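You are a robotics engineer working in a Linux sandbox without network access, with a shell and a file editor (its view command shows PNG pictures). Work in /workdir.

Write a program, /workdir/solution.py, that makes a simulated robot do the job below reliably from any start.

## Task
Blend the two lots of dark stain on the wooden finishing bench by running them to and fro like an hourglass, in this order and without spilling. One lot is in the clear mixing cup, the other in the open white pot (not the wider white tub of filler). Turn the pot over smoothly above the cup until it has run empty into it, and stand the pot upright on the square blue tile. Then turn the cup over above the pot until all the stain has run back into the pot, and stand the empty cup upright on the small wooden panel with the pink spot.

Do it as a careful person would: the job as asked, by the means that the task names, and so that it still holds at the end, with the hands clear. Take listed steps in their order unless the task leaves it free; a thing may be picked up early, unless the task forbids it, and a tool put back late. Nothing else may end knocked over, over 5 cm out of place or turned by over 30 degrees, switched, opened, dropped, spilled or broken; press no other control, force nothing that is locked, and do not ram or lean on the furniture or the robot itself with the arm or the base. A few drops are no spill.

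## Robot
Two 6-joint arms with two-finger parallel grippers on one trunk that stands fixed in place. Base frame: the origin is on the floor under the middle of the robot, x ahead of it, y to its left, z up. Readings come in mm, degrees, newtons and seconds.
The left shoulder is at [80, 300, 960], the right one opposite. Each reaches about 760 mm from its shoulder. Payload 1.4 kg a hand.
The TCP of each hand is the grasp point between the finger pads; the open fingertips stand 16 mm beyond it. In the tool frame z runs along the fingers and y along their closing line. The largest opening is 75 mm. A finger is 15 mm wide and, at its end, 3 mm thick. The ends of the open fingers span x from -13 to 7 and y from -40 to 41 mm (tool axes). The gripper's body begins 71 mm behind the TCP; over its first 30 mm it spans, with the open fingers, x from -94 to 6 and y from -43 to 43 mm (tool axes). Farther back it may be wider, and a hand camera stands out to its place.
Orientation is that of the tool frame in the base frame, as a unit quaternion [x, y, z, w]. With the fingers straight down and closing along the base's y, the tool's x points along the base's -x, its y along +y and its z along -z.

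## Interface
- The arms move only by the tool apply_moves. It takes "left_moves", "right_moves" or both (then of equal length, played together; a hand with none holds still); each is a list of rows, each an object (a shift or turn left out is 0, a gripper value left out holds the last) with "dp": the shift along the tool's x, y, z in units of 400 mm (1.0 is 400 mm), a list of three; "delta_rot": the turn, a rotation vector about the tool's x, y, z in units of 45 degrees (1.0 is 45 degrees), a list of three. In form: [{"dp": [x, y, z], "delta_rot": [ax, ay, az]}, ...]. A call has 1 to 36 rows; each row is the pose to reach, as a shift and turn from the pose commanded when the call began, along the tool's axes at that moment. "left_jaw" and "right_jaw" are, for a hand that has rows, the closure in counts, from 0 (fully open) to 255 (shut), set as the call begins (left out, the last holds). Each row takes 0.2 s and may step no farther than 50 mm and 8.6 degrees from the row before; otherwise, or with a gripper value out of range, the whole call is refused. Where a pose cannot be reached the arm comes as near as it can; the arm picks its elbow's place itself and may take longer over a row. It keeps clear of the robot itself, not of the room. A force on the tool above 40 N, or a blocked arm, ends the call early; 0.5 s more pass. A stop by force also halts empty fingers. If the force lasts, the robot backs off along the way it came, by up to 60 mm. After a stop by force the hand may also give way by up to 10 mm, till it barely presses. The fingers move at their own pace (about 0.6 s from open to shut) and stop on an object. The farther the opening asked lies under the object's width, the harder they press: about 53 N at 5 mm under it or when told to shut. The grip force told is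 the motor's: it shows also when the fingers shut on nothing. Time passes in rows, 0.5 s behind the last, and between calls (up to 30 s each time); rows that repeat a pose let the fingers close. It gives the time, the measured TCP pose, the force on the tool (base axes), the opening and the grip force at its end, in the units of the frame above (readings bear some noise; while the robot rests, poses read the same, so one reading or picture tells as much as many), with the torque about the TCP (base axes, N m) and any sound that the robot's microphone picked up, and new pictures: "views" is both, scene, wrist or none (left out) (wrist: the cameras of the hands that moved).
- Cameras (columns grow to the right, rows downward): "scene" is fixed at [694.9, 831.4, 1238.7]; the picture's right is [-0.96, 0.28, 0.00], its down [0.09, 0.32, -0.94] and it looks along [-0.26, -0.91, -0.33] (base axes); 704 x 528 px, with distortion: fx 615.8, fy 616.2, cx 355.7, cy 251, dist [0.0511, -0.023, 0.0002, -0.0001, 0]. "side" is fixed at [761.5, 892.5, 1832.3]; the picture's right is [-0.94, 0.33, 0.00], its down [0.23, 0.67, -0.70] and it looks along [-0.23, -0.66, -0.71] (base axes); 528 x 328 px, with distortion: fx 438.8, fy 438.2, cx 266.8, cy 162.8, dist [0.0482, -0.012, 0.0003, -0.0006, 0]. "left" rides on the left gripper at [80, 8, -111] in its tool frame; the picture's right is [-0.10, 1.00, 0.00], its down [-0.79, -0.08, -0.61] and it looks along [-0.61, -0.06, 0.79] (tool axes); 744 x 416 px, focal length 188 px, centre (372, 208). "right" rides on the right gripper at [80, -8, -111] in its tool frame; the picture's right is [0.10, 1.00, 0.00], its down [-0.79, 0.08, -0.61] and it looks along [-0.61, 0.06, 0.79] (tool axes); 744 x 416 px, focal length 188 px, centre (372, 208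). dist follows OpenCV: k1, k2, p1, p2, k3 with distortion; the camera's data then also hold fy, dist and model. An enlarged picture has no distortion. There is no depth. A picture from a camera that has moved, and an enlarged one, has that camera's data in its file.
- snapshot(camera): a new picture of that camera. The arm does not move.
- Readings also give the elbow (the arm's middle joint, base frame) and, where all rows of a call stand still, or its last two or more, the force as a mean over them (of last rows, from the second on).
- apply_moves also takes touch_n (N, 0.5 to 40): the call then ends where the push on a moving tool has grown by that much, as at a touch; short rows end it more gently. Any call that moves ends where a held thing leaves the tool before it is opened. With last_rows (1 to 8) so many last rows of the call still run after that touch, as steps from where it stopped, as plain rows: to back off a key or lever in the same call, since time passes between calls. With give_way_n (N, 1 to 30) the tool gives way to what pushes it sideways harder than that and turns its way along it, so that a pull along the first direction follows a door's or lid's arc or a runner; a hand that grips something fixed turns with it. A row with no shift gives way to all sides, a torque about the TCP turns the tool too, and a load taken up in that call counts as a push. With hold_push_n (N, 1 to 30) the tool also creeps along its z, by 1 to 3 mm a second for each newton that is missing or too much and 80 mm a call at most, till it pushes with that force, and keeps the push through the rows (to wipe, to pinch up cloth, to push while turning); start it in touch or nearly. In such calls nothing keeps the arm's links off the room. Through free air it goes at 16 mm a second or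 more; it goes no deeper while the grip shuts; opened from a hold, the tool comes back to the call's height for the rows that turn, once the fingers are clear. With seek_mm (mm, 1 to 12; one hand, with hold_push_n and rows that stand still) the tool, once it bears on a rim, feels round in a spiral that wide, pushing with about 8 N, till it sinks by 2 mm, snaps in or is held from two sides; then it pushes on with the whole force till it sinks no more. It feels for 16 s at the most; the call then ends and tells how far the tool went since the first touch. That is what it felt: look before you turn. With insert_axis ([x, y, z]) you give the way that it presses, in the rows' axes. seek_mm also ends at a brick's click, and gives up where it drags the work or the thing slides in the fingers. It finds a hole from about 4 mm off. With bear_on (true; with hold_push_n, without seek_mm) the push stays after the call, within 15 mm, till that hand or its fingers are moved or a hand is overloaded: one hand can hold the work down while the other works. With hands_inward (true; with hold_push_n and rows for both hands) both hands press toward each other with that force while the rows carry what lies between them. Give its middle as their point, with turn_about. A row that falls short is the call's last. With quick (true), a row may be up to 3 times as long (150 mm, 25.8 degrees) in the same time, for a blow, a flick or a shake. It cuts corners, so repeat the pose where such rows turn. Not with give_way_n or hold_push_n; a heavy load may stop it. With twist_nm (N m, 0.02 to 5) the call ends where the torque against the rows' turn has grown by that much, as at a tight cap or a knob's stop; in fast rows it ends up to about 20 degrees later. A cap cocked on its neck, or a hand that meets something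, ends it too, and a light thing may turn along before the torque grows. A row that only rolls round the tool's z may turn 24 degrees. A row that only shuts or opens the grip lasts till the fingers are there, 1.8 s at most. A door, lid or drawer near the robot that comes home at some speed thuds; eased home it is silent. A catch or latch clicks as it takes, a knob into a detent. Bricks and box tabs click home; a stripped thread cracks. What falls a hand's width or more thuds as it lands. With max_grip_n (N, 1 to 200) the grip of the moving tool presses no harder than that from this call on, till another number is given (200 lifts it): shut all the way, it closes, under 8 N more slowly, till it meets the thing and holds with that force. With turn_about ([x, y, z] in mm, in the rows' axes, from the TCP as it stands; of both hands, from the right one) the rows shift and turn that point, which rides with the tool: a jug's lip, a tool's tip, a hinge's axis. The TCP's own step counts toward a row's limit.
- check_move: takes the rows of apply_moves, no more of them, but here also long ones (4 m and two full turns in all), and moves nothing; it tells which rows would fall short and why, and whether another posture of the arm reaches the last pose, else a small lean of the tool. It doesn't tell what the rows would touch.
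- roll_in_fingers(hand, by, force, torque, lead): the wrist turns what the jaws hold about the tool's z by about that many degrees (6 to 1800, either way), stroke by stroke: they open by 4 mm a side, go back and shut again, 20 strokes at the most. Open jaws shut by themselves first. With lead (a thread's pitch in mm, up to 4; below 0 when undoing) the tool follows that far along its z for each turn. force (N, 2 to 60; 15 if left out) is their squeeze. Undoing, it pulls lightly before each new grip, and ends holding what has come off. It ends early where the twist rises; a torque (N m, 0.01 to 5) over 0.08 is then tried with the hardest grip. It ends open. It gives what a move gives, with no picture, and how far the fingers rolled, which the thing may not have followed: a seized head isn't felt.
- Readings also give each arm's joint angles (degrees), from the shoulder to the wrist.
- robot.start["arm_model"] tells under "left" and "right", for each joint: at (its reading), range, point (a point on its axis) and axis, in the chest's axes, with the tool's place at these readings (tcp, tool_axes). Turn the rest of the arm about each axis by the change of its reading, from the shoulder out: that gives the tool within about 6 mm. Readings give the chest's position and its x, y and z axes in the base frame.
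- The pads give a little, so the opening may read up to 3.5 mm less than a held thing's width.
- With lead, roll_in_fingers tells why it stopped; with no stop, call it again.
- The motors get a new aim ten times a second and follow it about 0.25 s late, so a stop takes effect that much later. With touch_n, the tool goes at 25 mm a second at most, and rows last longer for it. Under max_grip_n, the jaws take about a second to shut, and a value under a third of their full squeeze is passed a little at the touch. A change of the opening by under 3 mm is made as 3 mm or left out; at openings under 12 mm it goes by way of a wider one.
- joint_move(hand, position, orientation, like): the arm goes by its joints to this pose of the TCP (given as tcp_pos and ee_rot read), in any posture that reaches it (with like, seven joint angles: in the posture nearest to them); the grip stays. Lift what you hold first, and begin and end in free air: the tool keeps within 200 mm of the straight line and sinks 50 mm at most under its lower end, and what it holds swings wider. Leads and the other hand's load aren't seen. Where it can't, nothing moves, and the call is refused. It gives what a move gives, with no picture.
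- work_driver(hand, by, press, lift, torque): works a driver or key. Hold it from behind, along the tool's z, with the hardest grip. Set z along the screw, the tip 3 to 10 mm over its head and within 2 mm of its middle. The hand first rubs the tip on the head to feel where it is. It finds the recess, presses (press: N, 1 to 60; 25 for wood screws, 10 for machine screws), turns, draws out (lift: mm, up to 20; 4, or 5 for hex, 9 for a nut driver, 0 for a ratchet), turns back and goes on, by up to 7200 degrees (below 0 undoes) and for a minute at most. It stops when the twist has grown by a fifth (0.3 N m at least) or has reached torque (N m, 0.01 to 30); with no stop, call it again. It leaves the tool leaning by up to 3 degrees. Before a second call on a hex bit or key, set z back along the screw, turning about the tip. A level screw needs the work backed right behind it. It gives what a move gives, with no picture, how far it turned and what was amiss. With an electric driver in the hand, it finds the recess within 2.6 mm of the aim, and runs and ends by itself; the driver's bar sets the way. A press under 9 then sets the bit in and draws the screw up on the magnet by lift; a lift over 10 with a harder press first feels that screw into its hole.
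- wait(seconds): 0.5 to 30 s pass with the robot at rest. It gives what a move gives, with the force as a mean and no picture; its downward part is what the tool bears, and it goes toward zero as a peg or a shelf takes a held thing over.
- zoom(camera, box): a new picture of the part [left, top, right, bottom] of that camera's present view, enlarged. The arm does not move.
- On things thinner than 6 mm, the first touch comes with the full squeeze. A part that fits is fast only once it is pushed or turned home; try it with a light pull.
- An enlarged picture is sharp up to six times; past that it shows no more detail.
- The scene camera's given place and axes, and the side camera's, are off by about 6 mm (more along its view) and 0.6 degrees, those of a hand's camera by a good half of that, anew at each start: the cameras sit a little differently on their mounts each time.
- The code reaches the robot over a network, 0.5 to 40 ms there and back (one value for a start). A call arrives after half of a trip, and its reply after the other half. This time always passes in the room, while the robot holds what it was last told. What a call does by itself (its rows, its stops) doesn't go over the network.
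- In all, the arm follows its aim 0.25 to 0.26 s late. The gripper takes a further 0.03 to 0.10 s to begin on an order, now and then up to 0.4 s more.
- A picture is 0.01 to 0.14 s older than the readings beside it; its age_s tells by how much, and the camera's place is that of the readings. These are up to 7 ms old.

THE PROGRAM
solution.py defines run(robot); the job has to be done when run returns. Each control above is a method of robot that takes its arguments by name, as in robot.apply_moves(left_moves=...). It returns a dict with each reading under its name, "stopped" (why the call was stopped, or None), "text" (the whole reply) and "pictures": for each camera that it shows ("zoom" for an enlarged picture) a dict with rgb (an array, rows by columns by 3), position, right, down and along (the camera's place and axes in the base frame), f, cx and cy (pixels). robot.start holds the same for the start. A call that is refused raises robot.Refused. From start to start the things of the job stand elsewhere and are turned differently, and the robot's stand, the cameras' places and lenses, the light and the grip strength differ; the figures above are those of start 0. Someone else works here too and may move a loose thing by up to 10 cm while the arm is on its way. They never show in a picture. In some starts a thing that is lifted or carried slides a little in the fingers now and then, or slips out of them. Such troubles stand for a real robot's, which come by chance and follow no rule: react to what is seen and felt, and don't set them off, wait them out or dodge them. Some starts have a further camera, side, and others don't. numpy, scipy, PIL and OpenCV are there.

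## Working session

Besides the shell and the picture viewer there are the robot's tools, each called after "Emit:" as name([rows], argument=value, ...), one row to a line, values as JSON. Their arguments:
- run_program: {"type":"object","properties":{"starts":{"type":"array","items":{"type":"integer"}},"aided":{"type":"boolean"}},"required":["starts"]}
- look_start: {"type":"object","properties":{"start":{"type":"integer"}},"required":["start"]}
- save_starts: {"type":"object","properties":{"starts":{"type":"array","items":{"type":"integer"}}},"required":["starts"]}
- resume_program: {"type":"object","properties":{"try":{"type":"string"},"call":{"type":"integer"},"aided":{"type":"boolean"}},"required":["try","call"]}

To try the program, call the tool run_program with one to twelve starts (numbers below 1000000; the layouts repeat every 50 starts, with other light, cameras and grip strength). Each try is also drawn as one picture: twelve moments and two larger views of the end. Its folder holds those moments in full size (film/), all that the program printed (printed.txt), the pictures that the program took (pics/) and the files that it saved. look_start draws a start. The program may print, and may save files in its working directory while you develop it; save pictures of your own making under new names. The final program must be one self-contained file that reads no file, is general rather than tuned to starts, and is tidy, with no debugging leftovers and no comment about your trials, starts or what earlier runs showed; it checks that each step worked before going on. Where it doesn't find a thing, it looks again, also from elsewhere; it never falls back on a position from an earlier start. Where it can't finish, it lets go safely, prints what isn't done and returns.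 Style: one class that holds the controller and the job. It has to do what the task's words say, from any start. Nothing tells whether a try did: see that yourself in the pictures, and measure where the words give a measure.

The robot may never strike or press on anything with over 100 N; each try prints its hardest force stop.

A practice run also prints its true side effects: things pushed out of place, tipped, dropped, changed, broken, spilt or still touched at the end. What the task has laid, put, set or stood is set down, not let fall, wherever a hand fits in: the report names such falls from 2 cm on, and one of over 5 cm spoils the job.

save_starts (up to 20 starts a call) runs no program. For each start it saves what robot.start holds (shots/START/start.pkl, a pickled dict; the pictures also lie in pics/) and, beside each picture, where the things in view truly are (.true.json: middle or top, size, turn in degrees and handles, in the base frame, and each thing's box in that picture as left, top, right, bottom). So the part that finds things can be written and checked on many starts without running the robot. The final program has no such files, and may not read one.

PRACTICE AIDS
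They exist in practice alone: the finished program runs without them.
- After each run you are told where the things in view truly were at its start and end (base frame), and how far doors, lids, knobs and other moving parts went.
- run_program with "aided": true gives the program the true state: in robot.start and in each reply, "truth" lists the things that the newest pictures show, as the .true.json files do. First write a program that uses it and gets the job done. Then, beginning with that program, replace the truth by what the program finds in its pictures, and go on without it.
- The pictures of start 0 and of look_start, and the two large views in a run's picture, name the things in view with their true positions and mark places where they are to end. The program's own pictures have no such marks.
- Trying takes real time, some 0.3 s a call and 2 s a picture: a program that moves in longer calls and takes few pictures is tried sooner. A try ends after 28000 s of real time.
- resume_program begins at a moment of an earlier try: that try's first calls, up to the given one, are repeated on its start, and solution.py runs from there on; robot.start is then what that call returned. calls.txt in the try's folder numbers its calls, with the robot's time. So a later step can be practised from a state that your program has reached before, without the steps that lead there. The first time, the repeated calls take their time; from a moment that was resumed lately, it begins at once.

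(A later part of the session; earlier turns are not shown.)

```bash
cd /workdir; cat > lib.py <<'E'
import numpy as np, cv2, pickle, math
from scipy.spatial.transform import Rotation as Ro
np.set_printoptions(precision=1,suppress=True,linewidth=160)
SG={'left':1,'right':-1}
LIM=np.array([[-148,173],[-88,118],[2,175],[-88,88],[2,178],[-118,118]],float)
def rot(ax,deg): 
    ax=np.asarray(ax,float); return cv2.Rodrigues(ax/np.linalg.norm(ax)*math.radians(deg))[0]
X,Y,Z=np.eye(3)
R0=np.array([[0,0,1.],[0,1,0],[-1,0,0]])
def ori(head,pitch,roll=0): return rot(Z,head)@rot(Y,pitch)@rot(X,roll)@R0
def pose(R,p):
    T=np.eye(4);T[:3,:3]=R;T[:3,3]=p;return T
def inv(T): return pose(T[:3,:3].T,-T[:3,:3].T@T[:3,3])
def rv(R): return np.degrees(Ro.from_matrix(R).as_rotvec())
def fk(h,q,full=False):
    s=SG[h];R=rot(Z,-s*q[0]);p=np.array([60,300*s,960.])+R@[20,0,0];pts=[p]
    R=R@rot(Y,q[1]);p=p+R@[0,0,264];pts.append(p)
    R=R@rot(Y,q[2]-90);p=p+R@[245,0,60];pts.append(p)
    R=R@rot(Y,q[3]);p=p+R@[74,0,0];pts.append(p)
    R=R@rot(Z,s*(q[4]-90))@rot(X,-s*q[5]);p=p+R@[166.3,0,-44];pts.append(p)
    return (pose(R@R0,p),pts) if full else pose(R@R0,p)
L2=math.hypot(245,60);A2=math.degrees(math.atan2(60,245))
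def ik(h,T):
    s=SG[h];R=T[:3,:3];W=T[:3,3]-166.3*R[:,2]-44*R[:,0]-[60,300*s,960]
    az=math.degrees(math.atan2(W[1],W[0]));A=rot(Z,-az);W=A@W;M=A@R@R0.T
    pitch=math.degrees(math.atan2(-M[2,0],M[0,0]));yaw=math.degrees(math.asin(M[1,0]))
    N=(rot(Y,pitch)@rot(Z,yaw)).T@M;roll=math.degrees(math.atan2(N[2,1],N[1,1]))
    r=W[0]-20-74*math.cos(math.radians(pitch));z=W[2]+74*math.sin(math.radians(pitch));d=math.hypot(r,z)
    c=(d*d-264**2-L2**2)/(2*264*L2)
    if abs(c)>1: return None
    b=math.acos(c);q2=math.degrees(math.atan2(r,z)-math.atan2(L2*math.sin(b),264+L2*math.cos(b)));q3=math.degrees(b)+A2
    return np.array([-s*az,q2,q3,pitch-q2-q3+90,90+s*yaw,-s*roll])
def interp(A,B,mm=20,deg=4,n=None):
    w=rv(A[:3,:3].T@B[:3,:3]);d=B[:3,3]-A[:3,3]
    n=n or max(1,int(math.ceil(max(np.linalg.norm(d)/mm,np.linalg.norm(w)/deg))))
    return [pose(A[:3,:3]@cv2.Rodrigues(np.radians(w)*k/n)[0],A[:3,3]+d*k/n) for k in range(1,n+1)]
class Dev:
    def __init__(s,robot):
        s.r=robot;s.last=robot.start;s.log=[];s.cmd={h:s.meas(h) for h in SG};s.truth={}
        s.note(robot.start,'start')
    def note(s,r,tag=''):
        if 'left_tcp_pos' in r: s.last=r
        for t in (r.get('truth') or {}).get('things',[]) if isinstance(r.get('truth'),dict) else (r.get('truth') or []): s.truth[t['name']]=t
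        s.log.append((tag,r,{h:s.meas(h) for h in SG},{h:s.cmd[h].copy() for h in SG},{h:s.q(h) for h in SG},dict(s.truth)));return r
    def q(s,h): return np.delete(s.last[h+'_joint angles'],2)
    def meas(s,h): return pose(Ro.from_quat(s.last[h+'_ee_rot']).as_matrix(),s.last[h+'_tcp_pos'])
    def play(s,paths,jaw=None,tag='',**kw):
        n=max(len(p) for p in paths.values())
        paths={h:list(p)+[p[-1]]*(n-len(p)) for h,p in paths.items()}
        for i in range(0,n,36):
            a=dict(kw)
            for h,p in paths.items():
                C=inv(s.cmd[h]);rel=[C@T for T in p[i:i+36]]
                a[h+'_moves']=[{'dp':(T[:3,3]/400).tolist(),'delta_rot':(rv(T[:3,:3])/45).tolist()} for T in rel]
                if jaw is not None: a[h+'_jaw']=int(jaw)
            r=s.r.apply_moves(**a)
            for h,p in paths.items(): s.cmd[h]=p[i:i+36][-1]
            s.note(r,tag)
            if r['stopped']:
                print('STOP',r['stopped'])
                for h in paths: s.cmd[h]=s.meas(h)
                return r
        return r
    def go(s,h,T,mm=25,deg=5,fix=0,**kw):
        r=s.play({h:interp(s.cmd[h],T,mm,deg)},**kw)
        for _ in range(fix):
            M=s.meas(h);C=s.cmd[h]
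            r=s.play({h:[pose(T[:3,:3]@M[:3,:3].T@C[:3,:3],C[:3,3]+T[:3,3]-M[:3,3])]*2})
        return r
    def err(s,h,T):
        M=s.meas(h);return M[:3,3]-T[:3,3],rv(M[:3,:3]@T[:3,:3].T)
    def snap(s,c,tag=''): return s.note(s.r.snapshot(camera=c),tag)['pictures'][c]
    def zoom(s,c,box,tag=''): return s.note(s.r.zoom(camera=c,box=[int(b) for b in box]),tag)['pictures']['zoom']
    def save(s,name='log.pkl'): pickle.dump(s.log,open(name,'wb'))
def project(c,P):
    d=np.asarray(P,float)-c['position'];z=d@c['along'];x=d@c['right']/z;y=d@c['down']/z
    if 'dist' in c:
        k1,k2,p1,p2,k3=c['dist'];r2=x*x+y*y;g=1+r2*(k1+r2*(k2+r2*k3))
        x,y=x*g+2*p1*x*y+p2*(r2+2*x*x),y*g+p1*(r2+2*y*y)+2*p2*x*y
    return np.stack([c['f']*x+c['cx'],c.get('fy',c['f'])*y+c['cy']],-1)
E
python3 - <<'E'
from lib import *
s=pickle.load(open('shots/47/start.pkl','rb'))
for h in SG:
    q=np.delete(s['arm_model'][h]['at'],2);T=fk(h,q);print(T[:3,3],s[h+'_tcp_pos'],ik(h,T),q)
    q=np.array([20,30,70,-20,60,100.]);print(ik(h,fk(h,q)))
E
cat > solution.py <<'E'
import sys; sys.path.insert(0,'/workdir')
from lib import *
import os
def run(robot):
    d=Dev(robot); print(os.getcwd(), robot.start.keys()); print(str(robot.start.get('truth'))[:600])
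    print(robot.check_move(left_moves=[{'dp':[0,0,0]}])['text'])
    up={h:interp(d.cmd[h],pose(ori(0,90),[380,300*SG[h],1000])) for h in SG}
    r=d.play(up); print(r['text'])
    P={h:pose(ori(-25*SG[h],60),[430,170*SG[h],1130]) for h in SG}
    r=d.play({h:interp(d.cmd[h],P[h]) for h in SG},views='both')
    for h in SG: print(h,d.err(h,P[h]),d.q(h),ik(h,P[h]))
    pot=np.array(d.truth['stain pot']['centre']);cup=np.array(d.truth['mixing cup']['centre'])
    z=d.zoom('right',[272,60,472,260]);print({k:(v.shape if k=='rgb' else v) for k,v in z.items()});print(d.log[-1][1].keys(),d.log[-1][1]['text'])
    # the left hand looks at the right one
    TL=pose(ori(-75,40),[430,110,1090]);TR=pose(ori(10,35),[520,-120,1060])
    d.play({'left':interp(d.cmd['left'],TL),'right':interp(d.cmd['right'],TR)},views='both')
    for h,T in (('left',TL),('right',TR)): print(h,d.err(h,T),d.q(h),ik(h,T))
    c=d.snap('left');u=project(c,TR[:3,3]-60*TR[:3,2]);d.zoom('left',[u[0]-130,max(0,u[1]-130),u[0]+130,u[1]+130])
    for cam in ('scene','side'):
        c=d.snap(cam);u=project(c,TR[:3,3]-60*TR[:3,2]);w=150*c['f']/np.linalg.norm(c['position']-TR[:3,3]);d.zoom(cam,[u[0]-w,max(0,u[1]-w),u[0]+w,u[1]+w])
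    d.go('right',pose(ori(10,35,-90),[520,-120,1060]),jaw=150); print(d.last['right_width'])
    c=d.snap('left');u=project(c,TR[:3,3]-60*TR[:3,2]);d.zoom('left',[u[0]-130,max(0,u[1]-130),u[0]+130,u[1]+130])
    for cam in ('scene','side'):
        c=d.snap(cam);u=project(c,TR[:3,3]-60*TR[:3,2]);w=150*c['f']/np.linalg.norm(c['position']-TR[:3,3]);d.zoom(cam,[u[0]-w,max(0,u[1]-w),u[0]+w,u[1]+w])
    d.save()
E
```

```text
[306.6 300.2 884.4] [306.5, 300.2, 884.4] [ -0.2   7.9 118.3  53.5  89.7  -0.2] [ -0.2   7.9 118.3  53.5  89.7  -0.2]
[ 20.  30.  70. -20.  60. 100.]
[ 399.  -298.6  884.2] [399.0, -298.6, 884.3] [ 0.1 26.9 93.2 59.6 89.6 -0.3] [ 0.1 26.9 93.2 59.6 89.6 -0.3]
[ 20.  30.  70. -20.  60. 100.]
```

Emit:
run_program(starts=[1], aided=true)

```text
start 1: the program ran to its end; ended at 12 s after 18 calls; force stops 0; side effects: none; picture: runs/004_start1/film.png
truly, at the start (base frame, mm): stain pot middle [644.0, -42.0, 900.0], turned 118.0 degrees; mixing cup middle [590.0, 121.0, 895.0], turned 24.0 degrees; wall tile middle [617.0, -198.0, 853.0], turned 2.0 degrees; filled panel middle [557.0, 255.0, 859.0], turned 173.0 degrees; spray can middle [560.0, -330.0, 933.0], turned 90.0 degrees; filler tub middle [560.0, 415.0, 900.0], turned -90.0 degrees; spray can button middle [560.0, -330.0, 1027.0], slid to -0.0 (shut 0.0, open 4.0); painted slat middle [720.0, 375.0, 860.0], turned -90.0 degrees; sanding drawer middle [644.0, -140.0, 663.0], slid to 0.0 (shut 0.0, open 360.0); mixer speed dial middle [660.0, 605.0, 905.0], turned to 0.0 degrees (shut 0.0, open 160.0); wax tin middle [780.0, 155.0, 864.0], turned -90.0 degrees; painted slat middle [810.0, 375.0, 860.0], turned -90.0 degrees; primer dish middle [800.0, -145.0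, 873.0], turned -180.0 degrees
truly, at the end (base frame, mm): stain pot middle [644.0, -42.0, 900.0], turned 118.0 degrees; mixing cup middle [590.0, 121.0, 895.0], turned 24.0 degrees; wall tile middle [617.0, -198.0, 853.0], turned 2.0 degrees; filled panel middle [557.0, 255.0, 859.0], turned 173.0 degrees; spray can button middle [560.0, -330.0, 1027.0], slid to -0.0 (shut 0.0, open 4.0); spray can middle [560.0, -330.0, 933.0], turned 90.0 degrees; primer dish middle [800.0, -145.0, 873.0], turned -180.0 degrees; oil dish middle [800.0, 15.0, 873.0], turned -180.0 degrees; filler tub middle [560.0, 415.0, 900.0], turned -90.0 degrees; wax tin middle [780.0, 155.0, 864.0], turned -90.0 degrees; sanding drawer middle [644.0, -140.0, 663.0], slid to 0.0 (shut 0.0, open 360.0); paint brush middle [840.0, -290.0, 858.0], turned 0.0 degrees
truly, parts that move: spray can button slides from 0 (shut) to 4 (open) mm: -0 at the start, -0 to -0 on the way, -0 at the end; sanding drawer slides from 0 (shut) to 360 (open) mm: 0 at the start, 0 to 0 on the way, 0 at the end; mixer speed dial turns from 0 (shut) to 160 (open) degrees: 0 at the start, 0 to 0 on the way, 0 at the end; hood fan switch turns from 0 (shut) to 50 (open) degrees: -0 at the start, -0 to -0 on the way, -0 at the end
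 'right_force', 'right_ft_torque', 'right_width', 'right_grasp_force', 'right_joint angles', 'right_elbow', 'chest position', 'chest axes', 'truth', 'pictures', 'arm_model'])
[{'name': 'stain pot', 'centre': [644.0, -42.0, 900.0], 'size': [90.0, 88.0, 100.0], 'yaw': 118.0, 'tilt': 0, 'foot_top_z': [850.0, 950.0]}, {'name': 'mixing cup', 'centre': [590.0, 121.0, 895.0], 'size': [88.0, 86.0, 90.0], 'yaw': 24.0, 'tilt': 0, 'foot_top_z': [850.0, 940.0]}, {'name': 'wall tile', 'centre': [617.0, -198.0, 853.0], 'size': [100.0, 100.0, 7.0], 'yaw': 2.0, 'tilt': 0, 'foot_top_z': [850.0, 857.0]}, {'name': 'filled panel', 'centre': [557.0, 255.0, 859.0], 'size': [160.0, 110.0, 18.0], 'yaw': 173.0, 'tilt': 0, 'foot_top_z': [850.0, 868.0]}, {'name': 'spray can', 'centre': [560.
every row is in reach
clock: 1.8
left_tcp_pos: [379.9, 301.2, 994.3]
left_ee_rot: [0.0, 1.0, 0.0, -0.007]
left_force: [-0.7, 0.0, -2.6]
left_ft_torque: [0.06, -0.1, -0.02]
left_width: 74.9
left_grasp_force: 0.0
left_joint angles: [-0.2, 21.5, 0.0, 75.8, 83.5, 90.0, -0.1]
left_elbow: [177.1, 299.9, 1206.0]
right_tcp_pos: [378.5, -298.9, 994.6]
right_ee_rot: [-0.003, 1.0, 0.003, -0.004]
right_force: [-0.8, -0.3, -1.8]
right_ft_torque: [0.01, -0.04, 0.0]
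right_width: 74.9
right_grasp_force: 0.2
right_joint angles: [0.0, 20.9, 0.0, 76.5, 83.1, 89.6, -0.3]
right_elbow: [173.9, -299.9, 1207.1]
left joints allow a turn about the tool's z of: [120.0, -120.0]
right joints allow a turn about the tool's z of: [120.0, -120.0]
chest position: [-0.1, -0.1, 960.1]
chest axes: [[1.0, 0.0, 0.0], [0.0, 1.0, 0.0], [0.0, 0.0, 1.0]]
left (array([-3.4,  1.1,  3.6]), array([-0.1, -0.4,  0.6])) [18.7 18.8 47.6 83.4 87.1 -5. ] [18.6 19.7 47.1 83.4 86.8 -5.5]
right (array([-2.8, -1.7, -0.7]), array([-0.1,  0.2, -0.4])) [18.5 18.8 48.5 83.1 86.9 -5.3] [18.6 19.7 47.1 83.4 86.8 -5.5]
{'position': array([ 316.3, -231. , 1185.3]), 'right': array([-0.5,  0.9, -0. ]), 'down': array([0.3, 0.2, 0.9]), 'along': array([ 0.8,  0.4, -0.4]), 'f': 390.2, 'cx': 372.0, 'cy': 307.8, 'age_s': 0.046, 'rgb': (416, 744, 3)}
dict_keys(['stopped', 'text', '2.08 times; it has an f, cx and cy of its own', 'truth', 'pictures']) 2.08 times; it has an f, cx and cy of its own
left (array([-2.5,  1.2,  3.1]), array([-0.2, -0.3,  0.3])) [ 15.3  11.8  74.   62.6  48.7 -47.4] [ 15.3  12.8  73.3  62.9  48.6 -47.7]
right (array([-0.1,  0. ,  3. ]), array([-0. ,  0. ,  0.2])) [ 24.5  11.8  87.5  26.5 101.6   8.3] [ 24.6  11.8  88.2  25.9 101.9   8.5]
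30.7
```

```bash
cd /workdir; ls -R runs/004_start1 | head -70; head -c 600 runs/004_start1/printed.txt; cat runs/004_start1/calls.txt | cut -c1-200
```

```text
runs/004_start1:
calls.txt
film
film.png
log.pkl
pics
printed.txt
solution.py

runs/004_start1/film:
00_0s.png
01_0s.png
02_4s.png
03_4s.png
04_8s.png
05_8s.png
06_8s.png
07_8s.png
08_12s.png
09_12s.png
10_12s.png
11_12s.png

runs/004_start1/pics:
000_left.json
000_left.png
000_right.json
000_right.png
000_scene.json
000_scene.png
000_side.json
000_side.png
003_left.json
003_left.png
003_right.json
003_right.png
003_scene.json
003_scene.png
004_zoom.json
004_zoom.png
005_left.json
005_left.png
005_right.json
005_right.png
005_scene.json
005_scene.png
006_left.json
006_left.png
007_zoom.json
007_zoom.png
008_scene.json
008_scene.png
009_zoom.json
009_zoom.png
010_side.json
010_side.png
011_zoom.json
011_zoom.png
013_left.json
013_left.png
014_zoom.json
014_zoom.png
015_scene.json
015_scene.png
016_zoom.json
016_zoom.png
017_side.json
017_side.png
018_zoom.json
018_zoom.png
/workdir/runs/004_start1 dict_keys(['stopped', 'text', 'clock', 'left_tcp_pos', 'left_ee_rot', 'left_force', 'left_ft_torque', 'left_width', 'left_grasp_force', 'left_joint angles', 'left_elbow', 'right_tcp_pos', 'right_ee_rot', 'right_force', 'right_ft_torque', 'right_width', 'right_grasp_force', 'right_joint angles', 'right_elbow', 'chest position', 'chest axes', 'truth', 'pictures', 'arm_model'])
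[{'name': 'stain pot', 'centre': [644.0, -42.0, 900.0], 'size': [90.0, 88.0, 100.0], 'yaw': 118.0, 'tilt': 0, 'foot_top_z': [850.0, 950.0]}, {'name': 'mixing cup', 'centre': [590.0, 121.0, 895.0], 1 0.1 s check_move
2 1.8 s apply_moves
3 4.5 s apply_moves
4 4.5 s zoom
5 7.9 s apply_moves
6 7.9 s snapshot
7 8.0 s zoom
8 8.0 s snapshot
9 8.0 s zoom
10 8.0 s snapshot
11 8.1 s zoom
12 12.2 s apply_moves
13 12.2 s snapshot
14 12.2 s zoom
15 12.2 s snapshot
16 12.3 s zoom
17 12.3 s snapshot
18 12.3 s zoom
```

View /workdir/runs/004_start1/film.png

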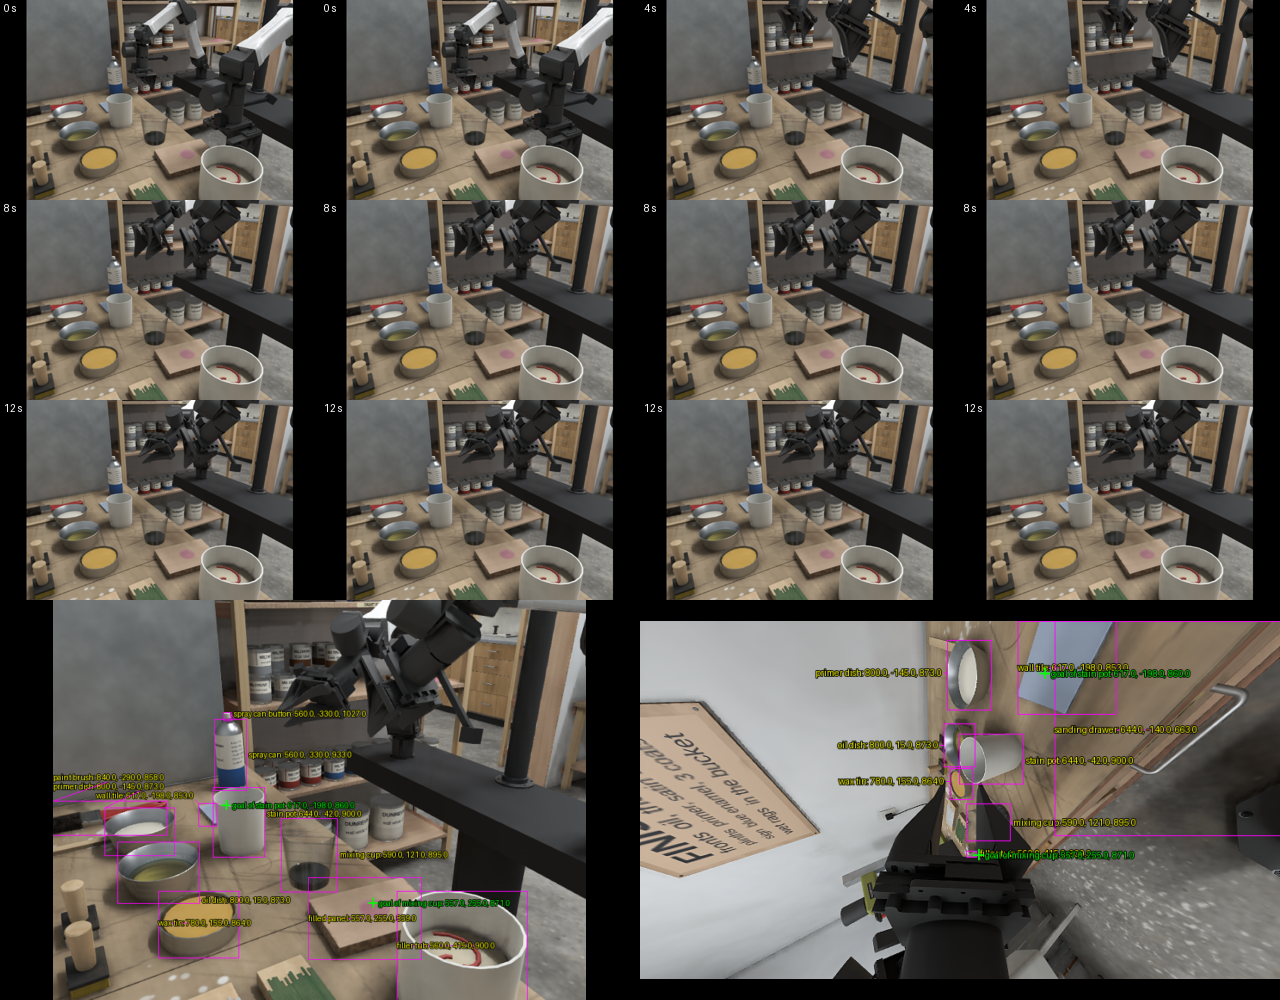

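```bash
cd /workdir; cat > mm.py <<'E'
import sys,cv2,numpy as np
out,cols,W=sys.argv[1],int(sys.argv[2]),int(sys.argv[3]);ims=[]
for f in sys.argv[4:]:
    im=cv2.imread(f);s=W/im.shape[1];im=cv2.resize(im,None,fx=s,fy=s,interpolation=cv2.INTER_AREA if s<1 else cv2.INTER_CUBIC)[:,:W]
    cv2.putText(im,f.split('/')[-1][:-4],(5,18),0,0.55,(0,255,255),1);ims.append(im)
rows=[]
for i in range(0,len(ims),cols):
    r=ims[i:i+cols];H=max(x.shape[0] for x in r);row=np.zeros((H,W*cols,3),np.uint8)
    for k,x in enumerate(r): row[:x.shape[0],k*W:k*W+x.shape[1]]=x
    rows.append(row)
cv2.imwrite(out,np.vstack(rows))
E
cd runs/004_start1/pics; python3 /workdir/mm.py /workdir/v/a.png 2 744 003_left.png 003_right.png 004_zoom.png 007_zoom.png 014_zoom.png 009_zoom.png 011_zoom.png 018_zoom.png
```

```text
(no output)
```

View /workdir/v/a.png

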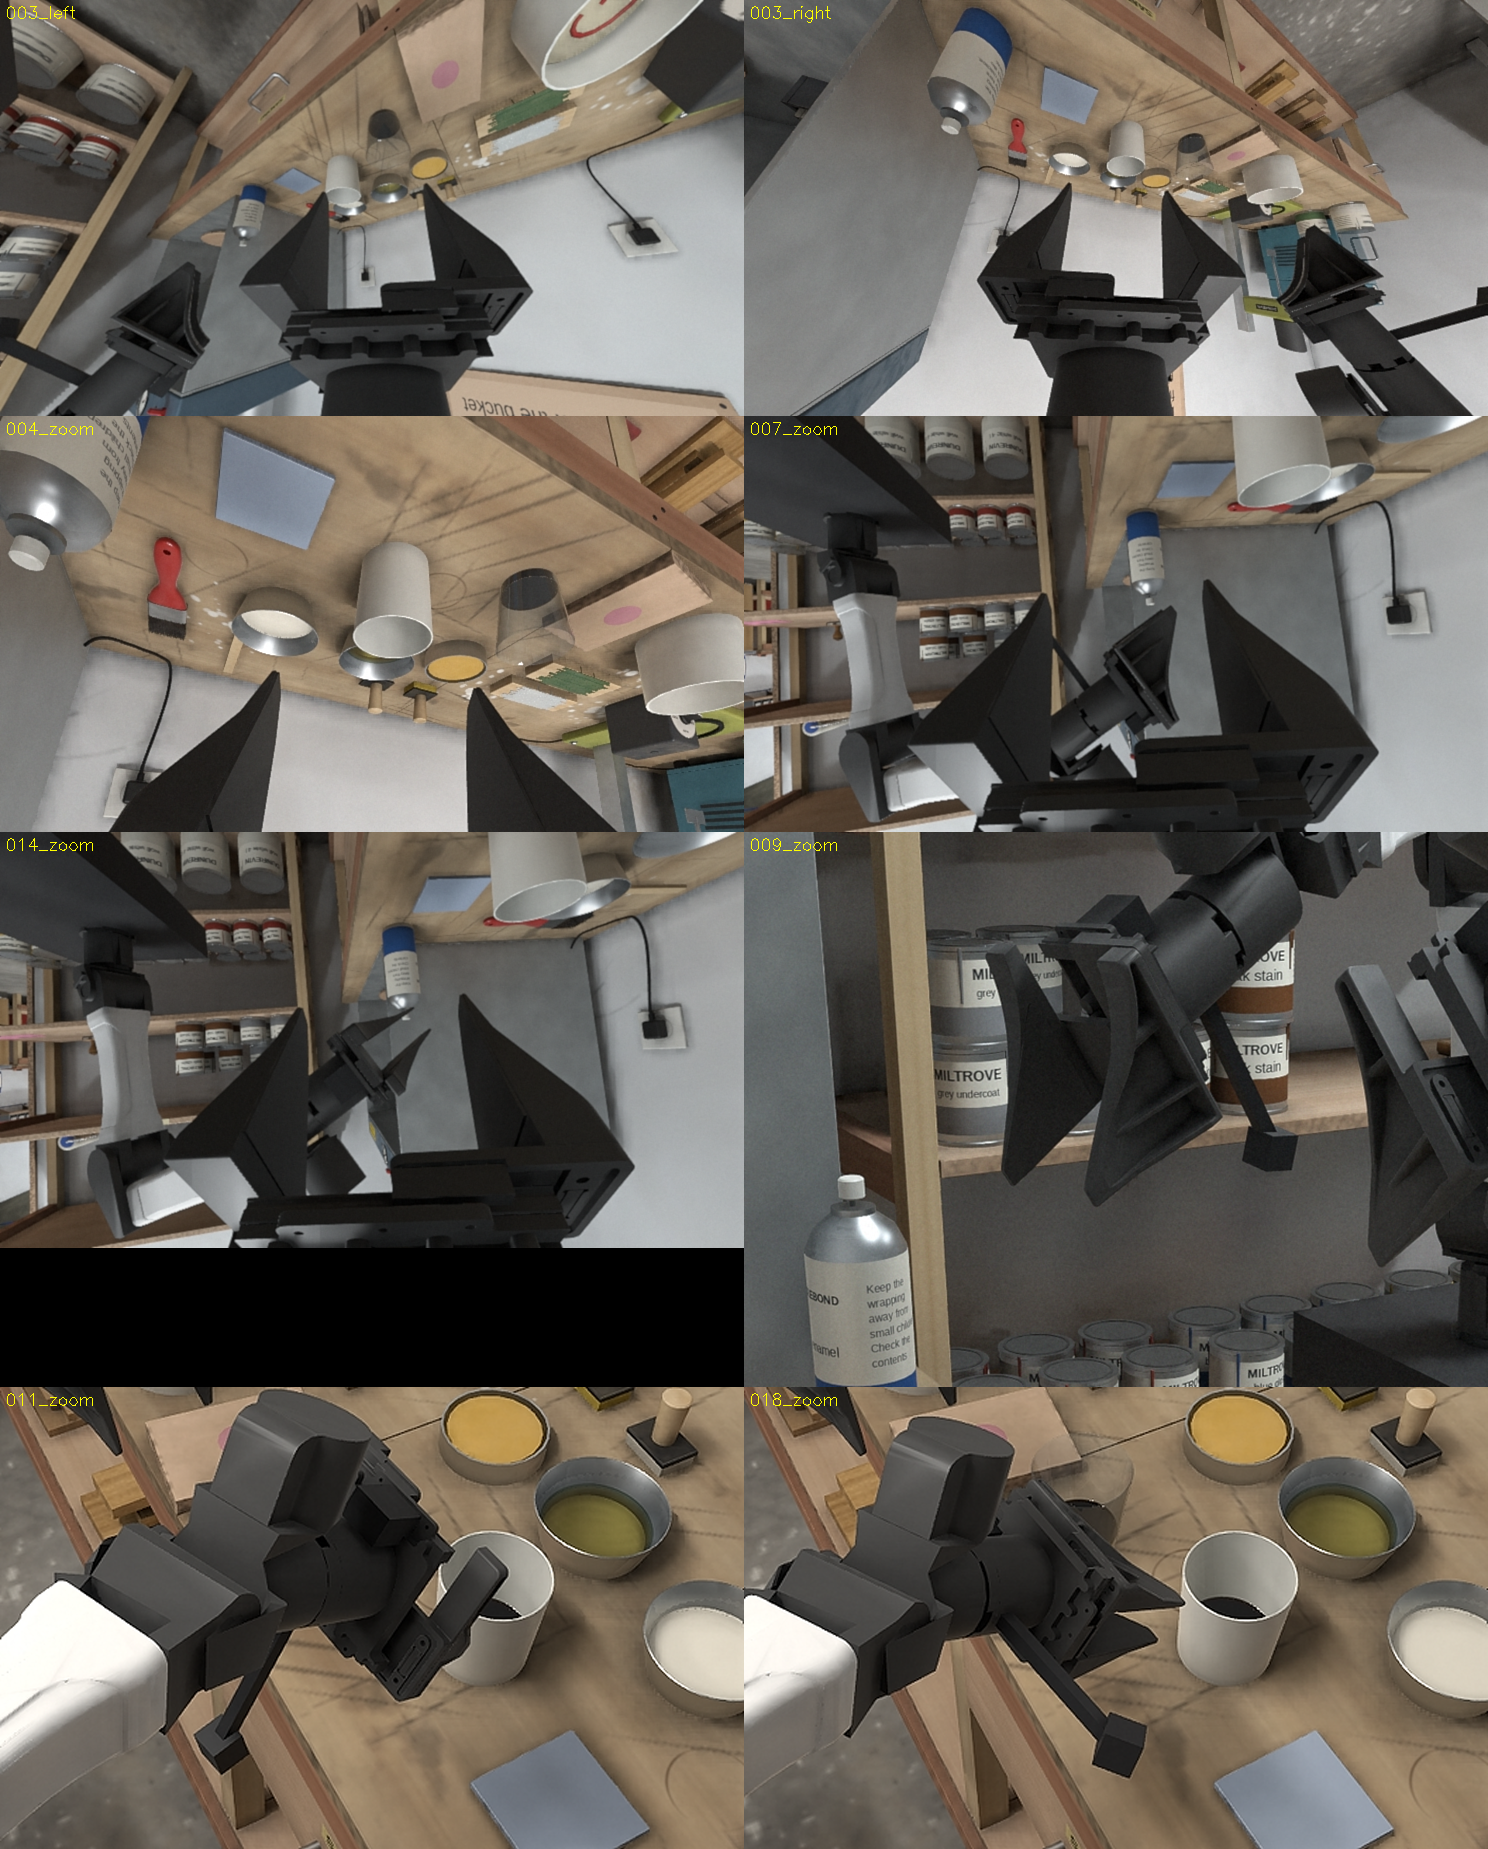

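```bash
cd /workdir; cat >> lib.py <<'E'
VES={'stain pot':dict(r=43.5,rb=41,h=100),'mixing cup':dict(r=42.5,rb=34,h=90)}
def grasp_pose(h,name,base,alpha,side,depth=6,head=None):
    v=VES[name];tap=math.degrees(math.atan2(v['r']-v['rb'],v['h']))
    sh=np.array([60,300*SG[h]]);dv=base[:2]-sh
    if head is None: head=math.degrees(math.atan2(dv[1],dv[0])+side*math.asin(v['r']/np.linalg.norm(dv)))
    R=rot(Z,head)@rot(X,-side*tap)@ori(0,alpha)
    p=base+rot(Z,head)@[4,side*(v['r']-2.5),v['h']-depth]
    return pose(R,p),head
def box_of(c,P,m=12):
    u=project(c,P);H,W=c['rgb'].shape[:2]
    return [max(0,u[:,0].min()-m),max(0,u[:,1].min()-m),min(W,u[:,0].max()+m),min(H,u[:,1].max()+m)]
def cyl(base,r,h):
    a=np.linspace(0,6.283,24);c=np.stack([r*np.cos(a),r*np.sin(a),0*a],1)+base
    return np.vstack([c,c+[0,0,h]])
def shift(T,d): return pose(T[:3,:3],T[:3,3]+d)
def base_of(t): return np.array([t['centre'][0],t['centre'][1],t['foot_top_z'][0]])
E
cat > solution.py <<'E'
import sys; sys.path.insert(0,'/workdir')
from lib import *
def run(robot):
    d=Dev(robot)
    try: job(d)
    finally: d.save()
def show(d,h,name,tag):
    t=d.truth[name];r=d.last;print(tag,t['centre'],t['yaw'],t['tilt'],t['foot_top_z'],'tcp',r[h+'_tcp_pos'],'w',r[h+'_width'],r[h+'_grasp_force'],'F',r[h+'_force'],{k:v for k,v in t.items() if k not in('name','centre','size','yaw','tilt','foot_top_z')})
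def job(d):
    d.play({h:interp(d.cmd[h],pose(ori(0,90),[380,300*SG[h],1000])) for h in SG})
    d.play({h:interp(d.cmd[h],pose(ori(-15*SG[h],60),[400,220*SG[h],1100])) for h in SG})
    for h,name,side,als in (('right','stain pot',1,(40,30,20)),('left','mixing cup',-1,(40,30,20))):
      for al in als:
        b=base_of(d.truth[name]);G,head=grasp_pose(h,name,b,al,side,depth=6 if al>25 else 3);f=rot(Z,head)@X
        print('---',name,al,ik(h,G))
        d.go(h,shift(G,-90*f+[0,0,90]),jaw=140)
        c=d.snap(h,'pre');d.zoom(h,box_of(c,cyl(b,45,100),22),'prez')
        d.go(h,shift(G,-15*f+[0,0,40]),fix=1)
        d.play({h:interp(d.cmd[h],shift(d.cmd[h],15*f-[0,0,40]),8)},views='wrist',tag='in');print(d.err(h,G));show(d,h,name,'in')
        d.play({h:[d.cmd[h]]*6},jaw=255,views='wrist',tag='shut');show(d,h,name,'shut')
        C=d.cmd[h];d.go(h,shift(C,[0,0,60]),mm=8,views='wrist',tag='up');show(d,h,name,'up')
        d.note(d.r.wait(seconds=4));c=d.snap('scene');show(d,h,name,'4s')
        d.zoom('scene',box_of(c,cyl(b,70,200),5))
        d.go(h,C,mm=8,views='wrist');show(d,h,name,'down')
        d.play({h:[d.cmd[h]]*4},jaw=140)
        d.go(h,shift(d.cmd[h],-15*f+[0,0,50]),mm=10,views='wrist');show(d,h,name,'off')
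      d.go(h,pose(ori(-15*SG[h],60),[400,220*SG[h],1100]))
E
```

```text
(no output)
```

Emit:
run_program(starts=[3], aided=true)

```text
start 3: the program ran to its end; ended at 127 s after 88 calls; force stops 0; side effects: none; picture: runs/005_start3/film.png
truly, at the start (base frame, mm): stain pot middle [577.0, -39.0, 900.0], turned 3.0 degrees; mixing cup middle [555.0, 95.0, 895.0], turned 54.0 degrees; wall tile middle [548.0, -200.0, 853.0], turned 62.0 degrees; filled panel middle [546.0, 268.0, 859.0], turned -165.0 degrees; spray can middle [560.0, -380.0, 933.0], turned 90.0 degrees; filler tub middle [560.0, 432.0, 900.0], turned -90.0 degrees; spray can button middle [560.0, -380.0, 1028.0], slid to -0.0 (shut 0.0, open 4.0); painted slat middle [720.0, 392.0, 860.0], turned -90.0 degrees; sanding drawer middle [644.0, -190.0, 663.0], slid to 0.0 (shut 0.0, open 360.0); mixer speed dial middle [660.0, 555.0, 905.0], turned to 0.0 degrees (shut 0.0, open 160.0); wax tin middle [780.0, 172.0, 864.0], turned -90.0 degrees; painted slat middle [810.0, 392.0, 860.0], turned -90.0 degrees; primer dish middle [800.0, -128.0, 873.0], turned -180.0 degrees
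truly, at the end (base frame, mm): stain pot middle [593.0, -19.0, 900.0], turned 7.0 degrees; mixing cup middle [576.0, 92.0, 895.0], turned 23.0 degrees; wall tile middle [548.0, -200.0, 853.0], turned 62.0 degrees; filled panel middle [546.0, 268.0, 859.0], turned -165.0 degrees; spray can button middle [560.0, -380.0, 1028.0], slid to -0.0 (shut 0.0, open 4.0); spray can middle [560.0, -380.0, 933.0], turned 90.0 degrees; filler tub middle [560.0, 432.0, 900.0], turned -90.0 degrees; hood fan switch middle [525.0, -530.0, 1378.0], turned to -0.0 degrees (shut 0.0, open 50.0); painted slat middle [720.0, 392.0, 860.0], turned -90.0 degrees
truly, parts that move: spray can button slides from 0 (shut) to 4 (open) mm: -0 at the start, -0 to -0 on the way, -0 at the end; sanding drawer slides from 0 (shut) to 360 (open) mm: 0 at the start, 0 to 0 on the way, 0 at the end; mixer speed dial turns from 0 (shut) to 160 (open) degrees: 0 at the start, 0 to 0 on the way, 0 at the end; hood fan switch turns from 0 (shut) to 50 (open) degrees: -0 at the start, -0 to -0 on the way, -0 at the end
980.0] tcp [568.8, 9.5, 981.7] w 8.2 55.4 F [0.7, -0.4, -3.8] {}
down [592.0, -23.0, 904.0] 5.0 7 [848.0, 960.0] tcp [573.8, 12.5, 959.9] w 8.2 56.5 F [-2.1, -1.1, 3.0] {}
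off [593.0, -19.0, 900.0] 7.0 0 [850.0, 950.0] tcp [559.3, 3.7, 985.6] w 34.0 0.2 F [0.5, -0.3, -3.3] {}
--- mixing cup 40 [28.4 27.3 93.4  9.3 94.5 -3.2]
(array([ 3.6, -2.9,  8.7]), array([-0.3, -0.8, -0.2]))
in [555.0, 95.0, 895.0] 54.0 0 [850.0, 940.0] tcp [544.0, 54.7, 942.7] w 34.0 0.0 F [0.1, 0.7, 2.7] {}
shut [566.0, 91.0, 897.0] 39.0 2 [850.0, 944.0] tcp [545.0, 54.5, 942.7] w 4.4 56.2 F [-0.7, 0.1, 1.4] {}
up [560.0, 94.0, 933.0] 39.0 4 [885.0, 982.0] tcp [541.5, 56.7, 979.9] w 4.4 56.0 F [-0.8, 0.5, -2.8] {}
4s [561.0, 94.0, 934.0] 39.0 4 [885.0, 982.0] tcp [541.9, 56.7, 980.8] w 4.4 56.1 F [-0.4, -0.9, -3.5] {}
down [564.0, 92.0, 896.0] 39.0 2 [849.0, 943.0] tcp [543.7, 55.3, 942.3] w 4.4 56.0 F [0.8, 0.1, 2.7] {}
off [564.0, 93.0, 895.0] 39.0 0 [850.0, 940.0] tcp [530.5, 62.2, 975.0] w 33.7 0.0 F [0.3, 0.7, -2.2] {}
--- mixing cup 30 [ 28.   25.3 103.6  -9.   93.7  -4.1]
(array([ 4.3, -2.9,  7.7]), array([-0.8, -1. , -0.2]))
in [564.0, 93.0, 895.0] 39.0 0 [850.0, 940.0] tcp [553.8, 52.6, 941.7] w 33.7 0.1 F [-3.2, 2.2, 1.1] {}
shut [571.0, 92.0, 898.0] 28.0 5 [848.0, 947.0] tcp [554.1, 52.7, 942.0] w 4.1 55.4 F [-1.9, 1.0, 1.7] {}
up [567.0, 94.0, 933.0] 28.0 7 [883.0, 983.0] tcp [551.1, 54.7, 978.1] w 4.1 56.1 F [-3.7, 2.3, -4.2] {}
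4s [567.0, 94.0, 933.0] 28.0 7 [883.0, 983.0] tcp [551.2, 54.2, 979.0] w 4.1 56.0 F [-0.4, -1.7, -2.9] {}
down [571.0, 92.0, 898.0] 28.0 5 [848.0, 947.0] tcp [553.8, 53.2, 942.0] w 4.1 56.4 F [-0.6, -0.5, 1.6] {}
off [569.0, 95.0, 895.0] 29.0 0 [850.0, 940.0] tcp [539.1, 59.6, 974.4] w 34.3 0.1 F [-4.4, 1.7, -3.5] {}
--- mixing cup 20 [ 27.3  24.7 112.7 -27.5  92.7  -4.8]
(array([ 2. , -1.1,  2.9]), array([-0.3, -0.2, -0.2]))
in [569.0, 95.0, 895.0] 29.0 0 [850.0, 940.0] tcp [556.8, 56.3, 939.9] w 34.3 0.0 F [-3.8, 1.0, 1.6] {}
shut [576.0, 92.0, 896.0] 23.0 1 [850.0, 942.0] tcp [558.4, 55.4, 942.0] w 4.8 56.2 F [-3.3, 1.1, 1.5] {}
up [572.0, 93.0, 934.0] 23.0 2 [886.0, 981.0] tcp [556.3, 56.2, 980.9] w 4.8 55.8 F [3.4, -1.7, -3.3] {}
4s [572.0, 93.0, 934.0] 23.0 2 [887.0, 981.0] tcp [556.7, 56.5, 981.3] w 4.8 55.9 F [1.0, -0.7, -3.5] {}
down [576.0, 92.0, 896.0] 23.0 1 [850.0, 942.0] tcp [558.9, 55.5, 942.1] w 4.8 56.0 F [-0.2, -0.6, 3.3] {}
off [576.0, 92.0, 895.0] 23.0 0 [850.0, 940.0] tcp [545.0, 63.2, 977.6] w 33.7 0.0 F [0.5, 0.1, -2.4] {}
```

```bash
cd /workdir/runs/005_start3; head -26 printed.txt; ls pics | grep png | tr '\n' ' '; cd pics; python3 /workdir/mm.py /workdir/v/a.png 3 620 $(ls *.png | sed -n '6,11p;24,25p;29p;33,35p;38p;56p;52p')
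```

```text
--- stain pot 40 [31.2 36.4 76.5 17.  91.  -1. ]
(array([1.6, 0.9, 5.3]), array([ 0.3, -0.5,  0.2]))
in [577.0, -39.0, 900.0] 3.0 0 [850.0, 950.0] tcp [560.9, -0.9, 949.3] w 34.0 0.0 F [-3.0, -0.8, 0.0] {}
shut [583.0, -41.0, 902.0] 3.0 3 [849.0, 954.0] tcp [564.6, -1.8, 952.6] w 5.8 56.7 F [-3.8, -1.2, 1.7] {}
up [573.0, -43.0, 942.0] 4.0 5 [887.0, 997.0] tcp [557.7, -4.4, 994.2] w 5.8 55.6 F [-0.4, -0.3, -2.5] {}
4s [573.0, -42.0, 942.0] 4.0 5 [887.0, 997.0] tcp [557.7, -4.0, 994.3] w 5.8 55.9 F [-4.0, -3.6, -3.3] {}
down [582.0, -37.0, 903.0] 4.0 4 [849.0, 957.0] tcp [564.3, 0.2, 954.7] w 5.8 55.4 F [1.1, 0.8, 3.3] {}
off [582.0, -35.0, 900.0] 3.0 0 [850.0, 950.0] tcp [549.3, -9.6, 980.5] w 33.7 0.1 F [-0.5, -0.5, -2.1] {}
--- stain pot 30 [31.2 32.7 89.6 -2.3 90.8 -1.2]
(array([3.1, 2.2, 6.2]), array([ 0.5, -0.8,  0.1]))
in [582.0, -35.0, 900.0] 3.0 0 [850.0, 950.0] tcp [567.3, 4.3, 950.2] w 33.7 0.0 F [-0.1, -1.2, 2.3] {}
shut [588.0, -34.0, 902.0] 5.0 3 [849.0, 954.0] tcp [570.1, 4.3, 954.1] w 7.5 55.8 F [-2.5, -1.8, 2.3] {}
up [579.0, -36.0, 924.0] 6.0 6 [868.0, 980.0] tcp [564.9, 1.5, 979.1] w 7.1 56.1 F [0.8, -0.4, -4.4] {}
4s [579.0, -36.0, 924.0] 6.0 6 [868.0, 980.0] tcp [565.1, 1.8, 979.8] w 7.1 55.5 F [1.7, 0.3, -3.8] {}
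down [587.0, -31.0, 904.0] 6.0 6 [850.0, 958.0] tcp [569.8, 4.9, 957.9] w 7.1 56.4 F [0.6, -0.9, 3.7] {}
off [587.0, -27.0, 900.0] 7.0 0 [850.0, 950.0] tcp [554.6, -4.2, 983.0] w 34.0 0.2 F [0.3, 0.0, -2.5] {}
--- stain pot 20 [ 31.6  32.   98.5 -20.5  90.5  -1.3]
(array([1.9, 1. , 3.7]), array([ 0.2, -0.3,  0.1]))
in [587.0, -27.0, 900.0] 7.0 0 [850.0, 950.0] tcp [570.8, 11.0, 950.7] w 34.0 0.1 F [-4.7, -4.2, 0.3] {}
shut [595.0, -24.0, 904.0] 5.0 7 [848.0, 961.0] tcp [575.6, 11.8, 959.5] w 8.2 56.2 F [-3.3, -1.3, 1.0] {}
up [583.0, -28.0, 924.0] 5.0 5 [869.0, 979.0] tcp [568.9, 9.1, 981.0] w 8.2 55.9 F [-0.3, -0.7, -4.2] {}
4s [583.0, -28.0, 925.0] 5.0 5 [870.0, 980.0] tcp [568.8, 9.5, 981.7] w 8.2 55.4 F [0.7, -0.4, -3.8] {}
down [592.0, -23.0, 904.0] 5.0 7 [848.0, 960.0] tcp [573.8, 12.5, 959.9] w 8.2 56.5 F [-2.1, -1.1, 3.0] {}
off [593.0, -19.0, 900.0] 7.0 0 [850.0, 950.0] tcp [559.3, 3.7, 985.6] w 34.0 0.2 F [0.5, -0.3, -3.3] {}
--- mixing cup 40 [28.4 27.3 93.4  9.3 94.5 -3.2]
(array([ 3.6, -2.9,  8.7]), array([-0.3, -0.8, -0.2]))
000_left.png 000_right.png 000_scene.png 000_side.png 005_right.png 006_zoom.png 009_right.png 010_right.png 012_right.png 015_scene.png 016_zoom.png 017_right.png 019_right.png 022_right.png 023_zoom.png 026_right.png 028_right.png 029_right.png 032_scene.png 033_zoom.png 034_right.png 036_right.png 039_right.png 040_zoom.png 043_right.png 045_right.png 046_right.png 049_scene.png 050_zoom.png 051_right.png 053_right.png 057_left.png 058_zoom.png 062_left.png 063_left.png 064_left.png 067_scene.png 068_zoom.png 069_left.png 071_left.png 074_left.png 075_zoom.png 078_left.png 080_left.png 081_left.png 084_scene.png 085_zoom.png 086_left.png 088_left.png 091_left.png 092_zoom.png 095_left.png 096_left.png 098_left.png 101_scene.png 102_zoom.png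 103_left.png 105_left.png 
```

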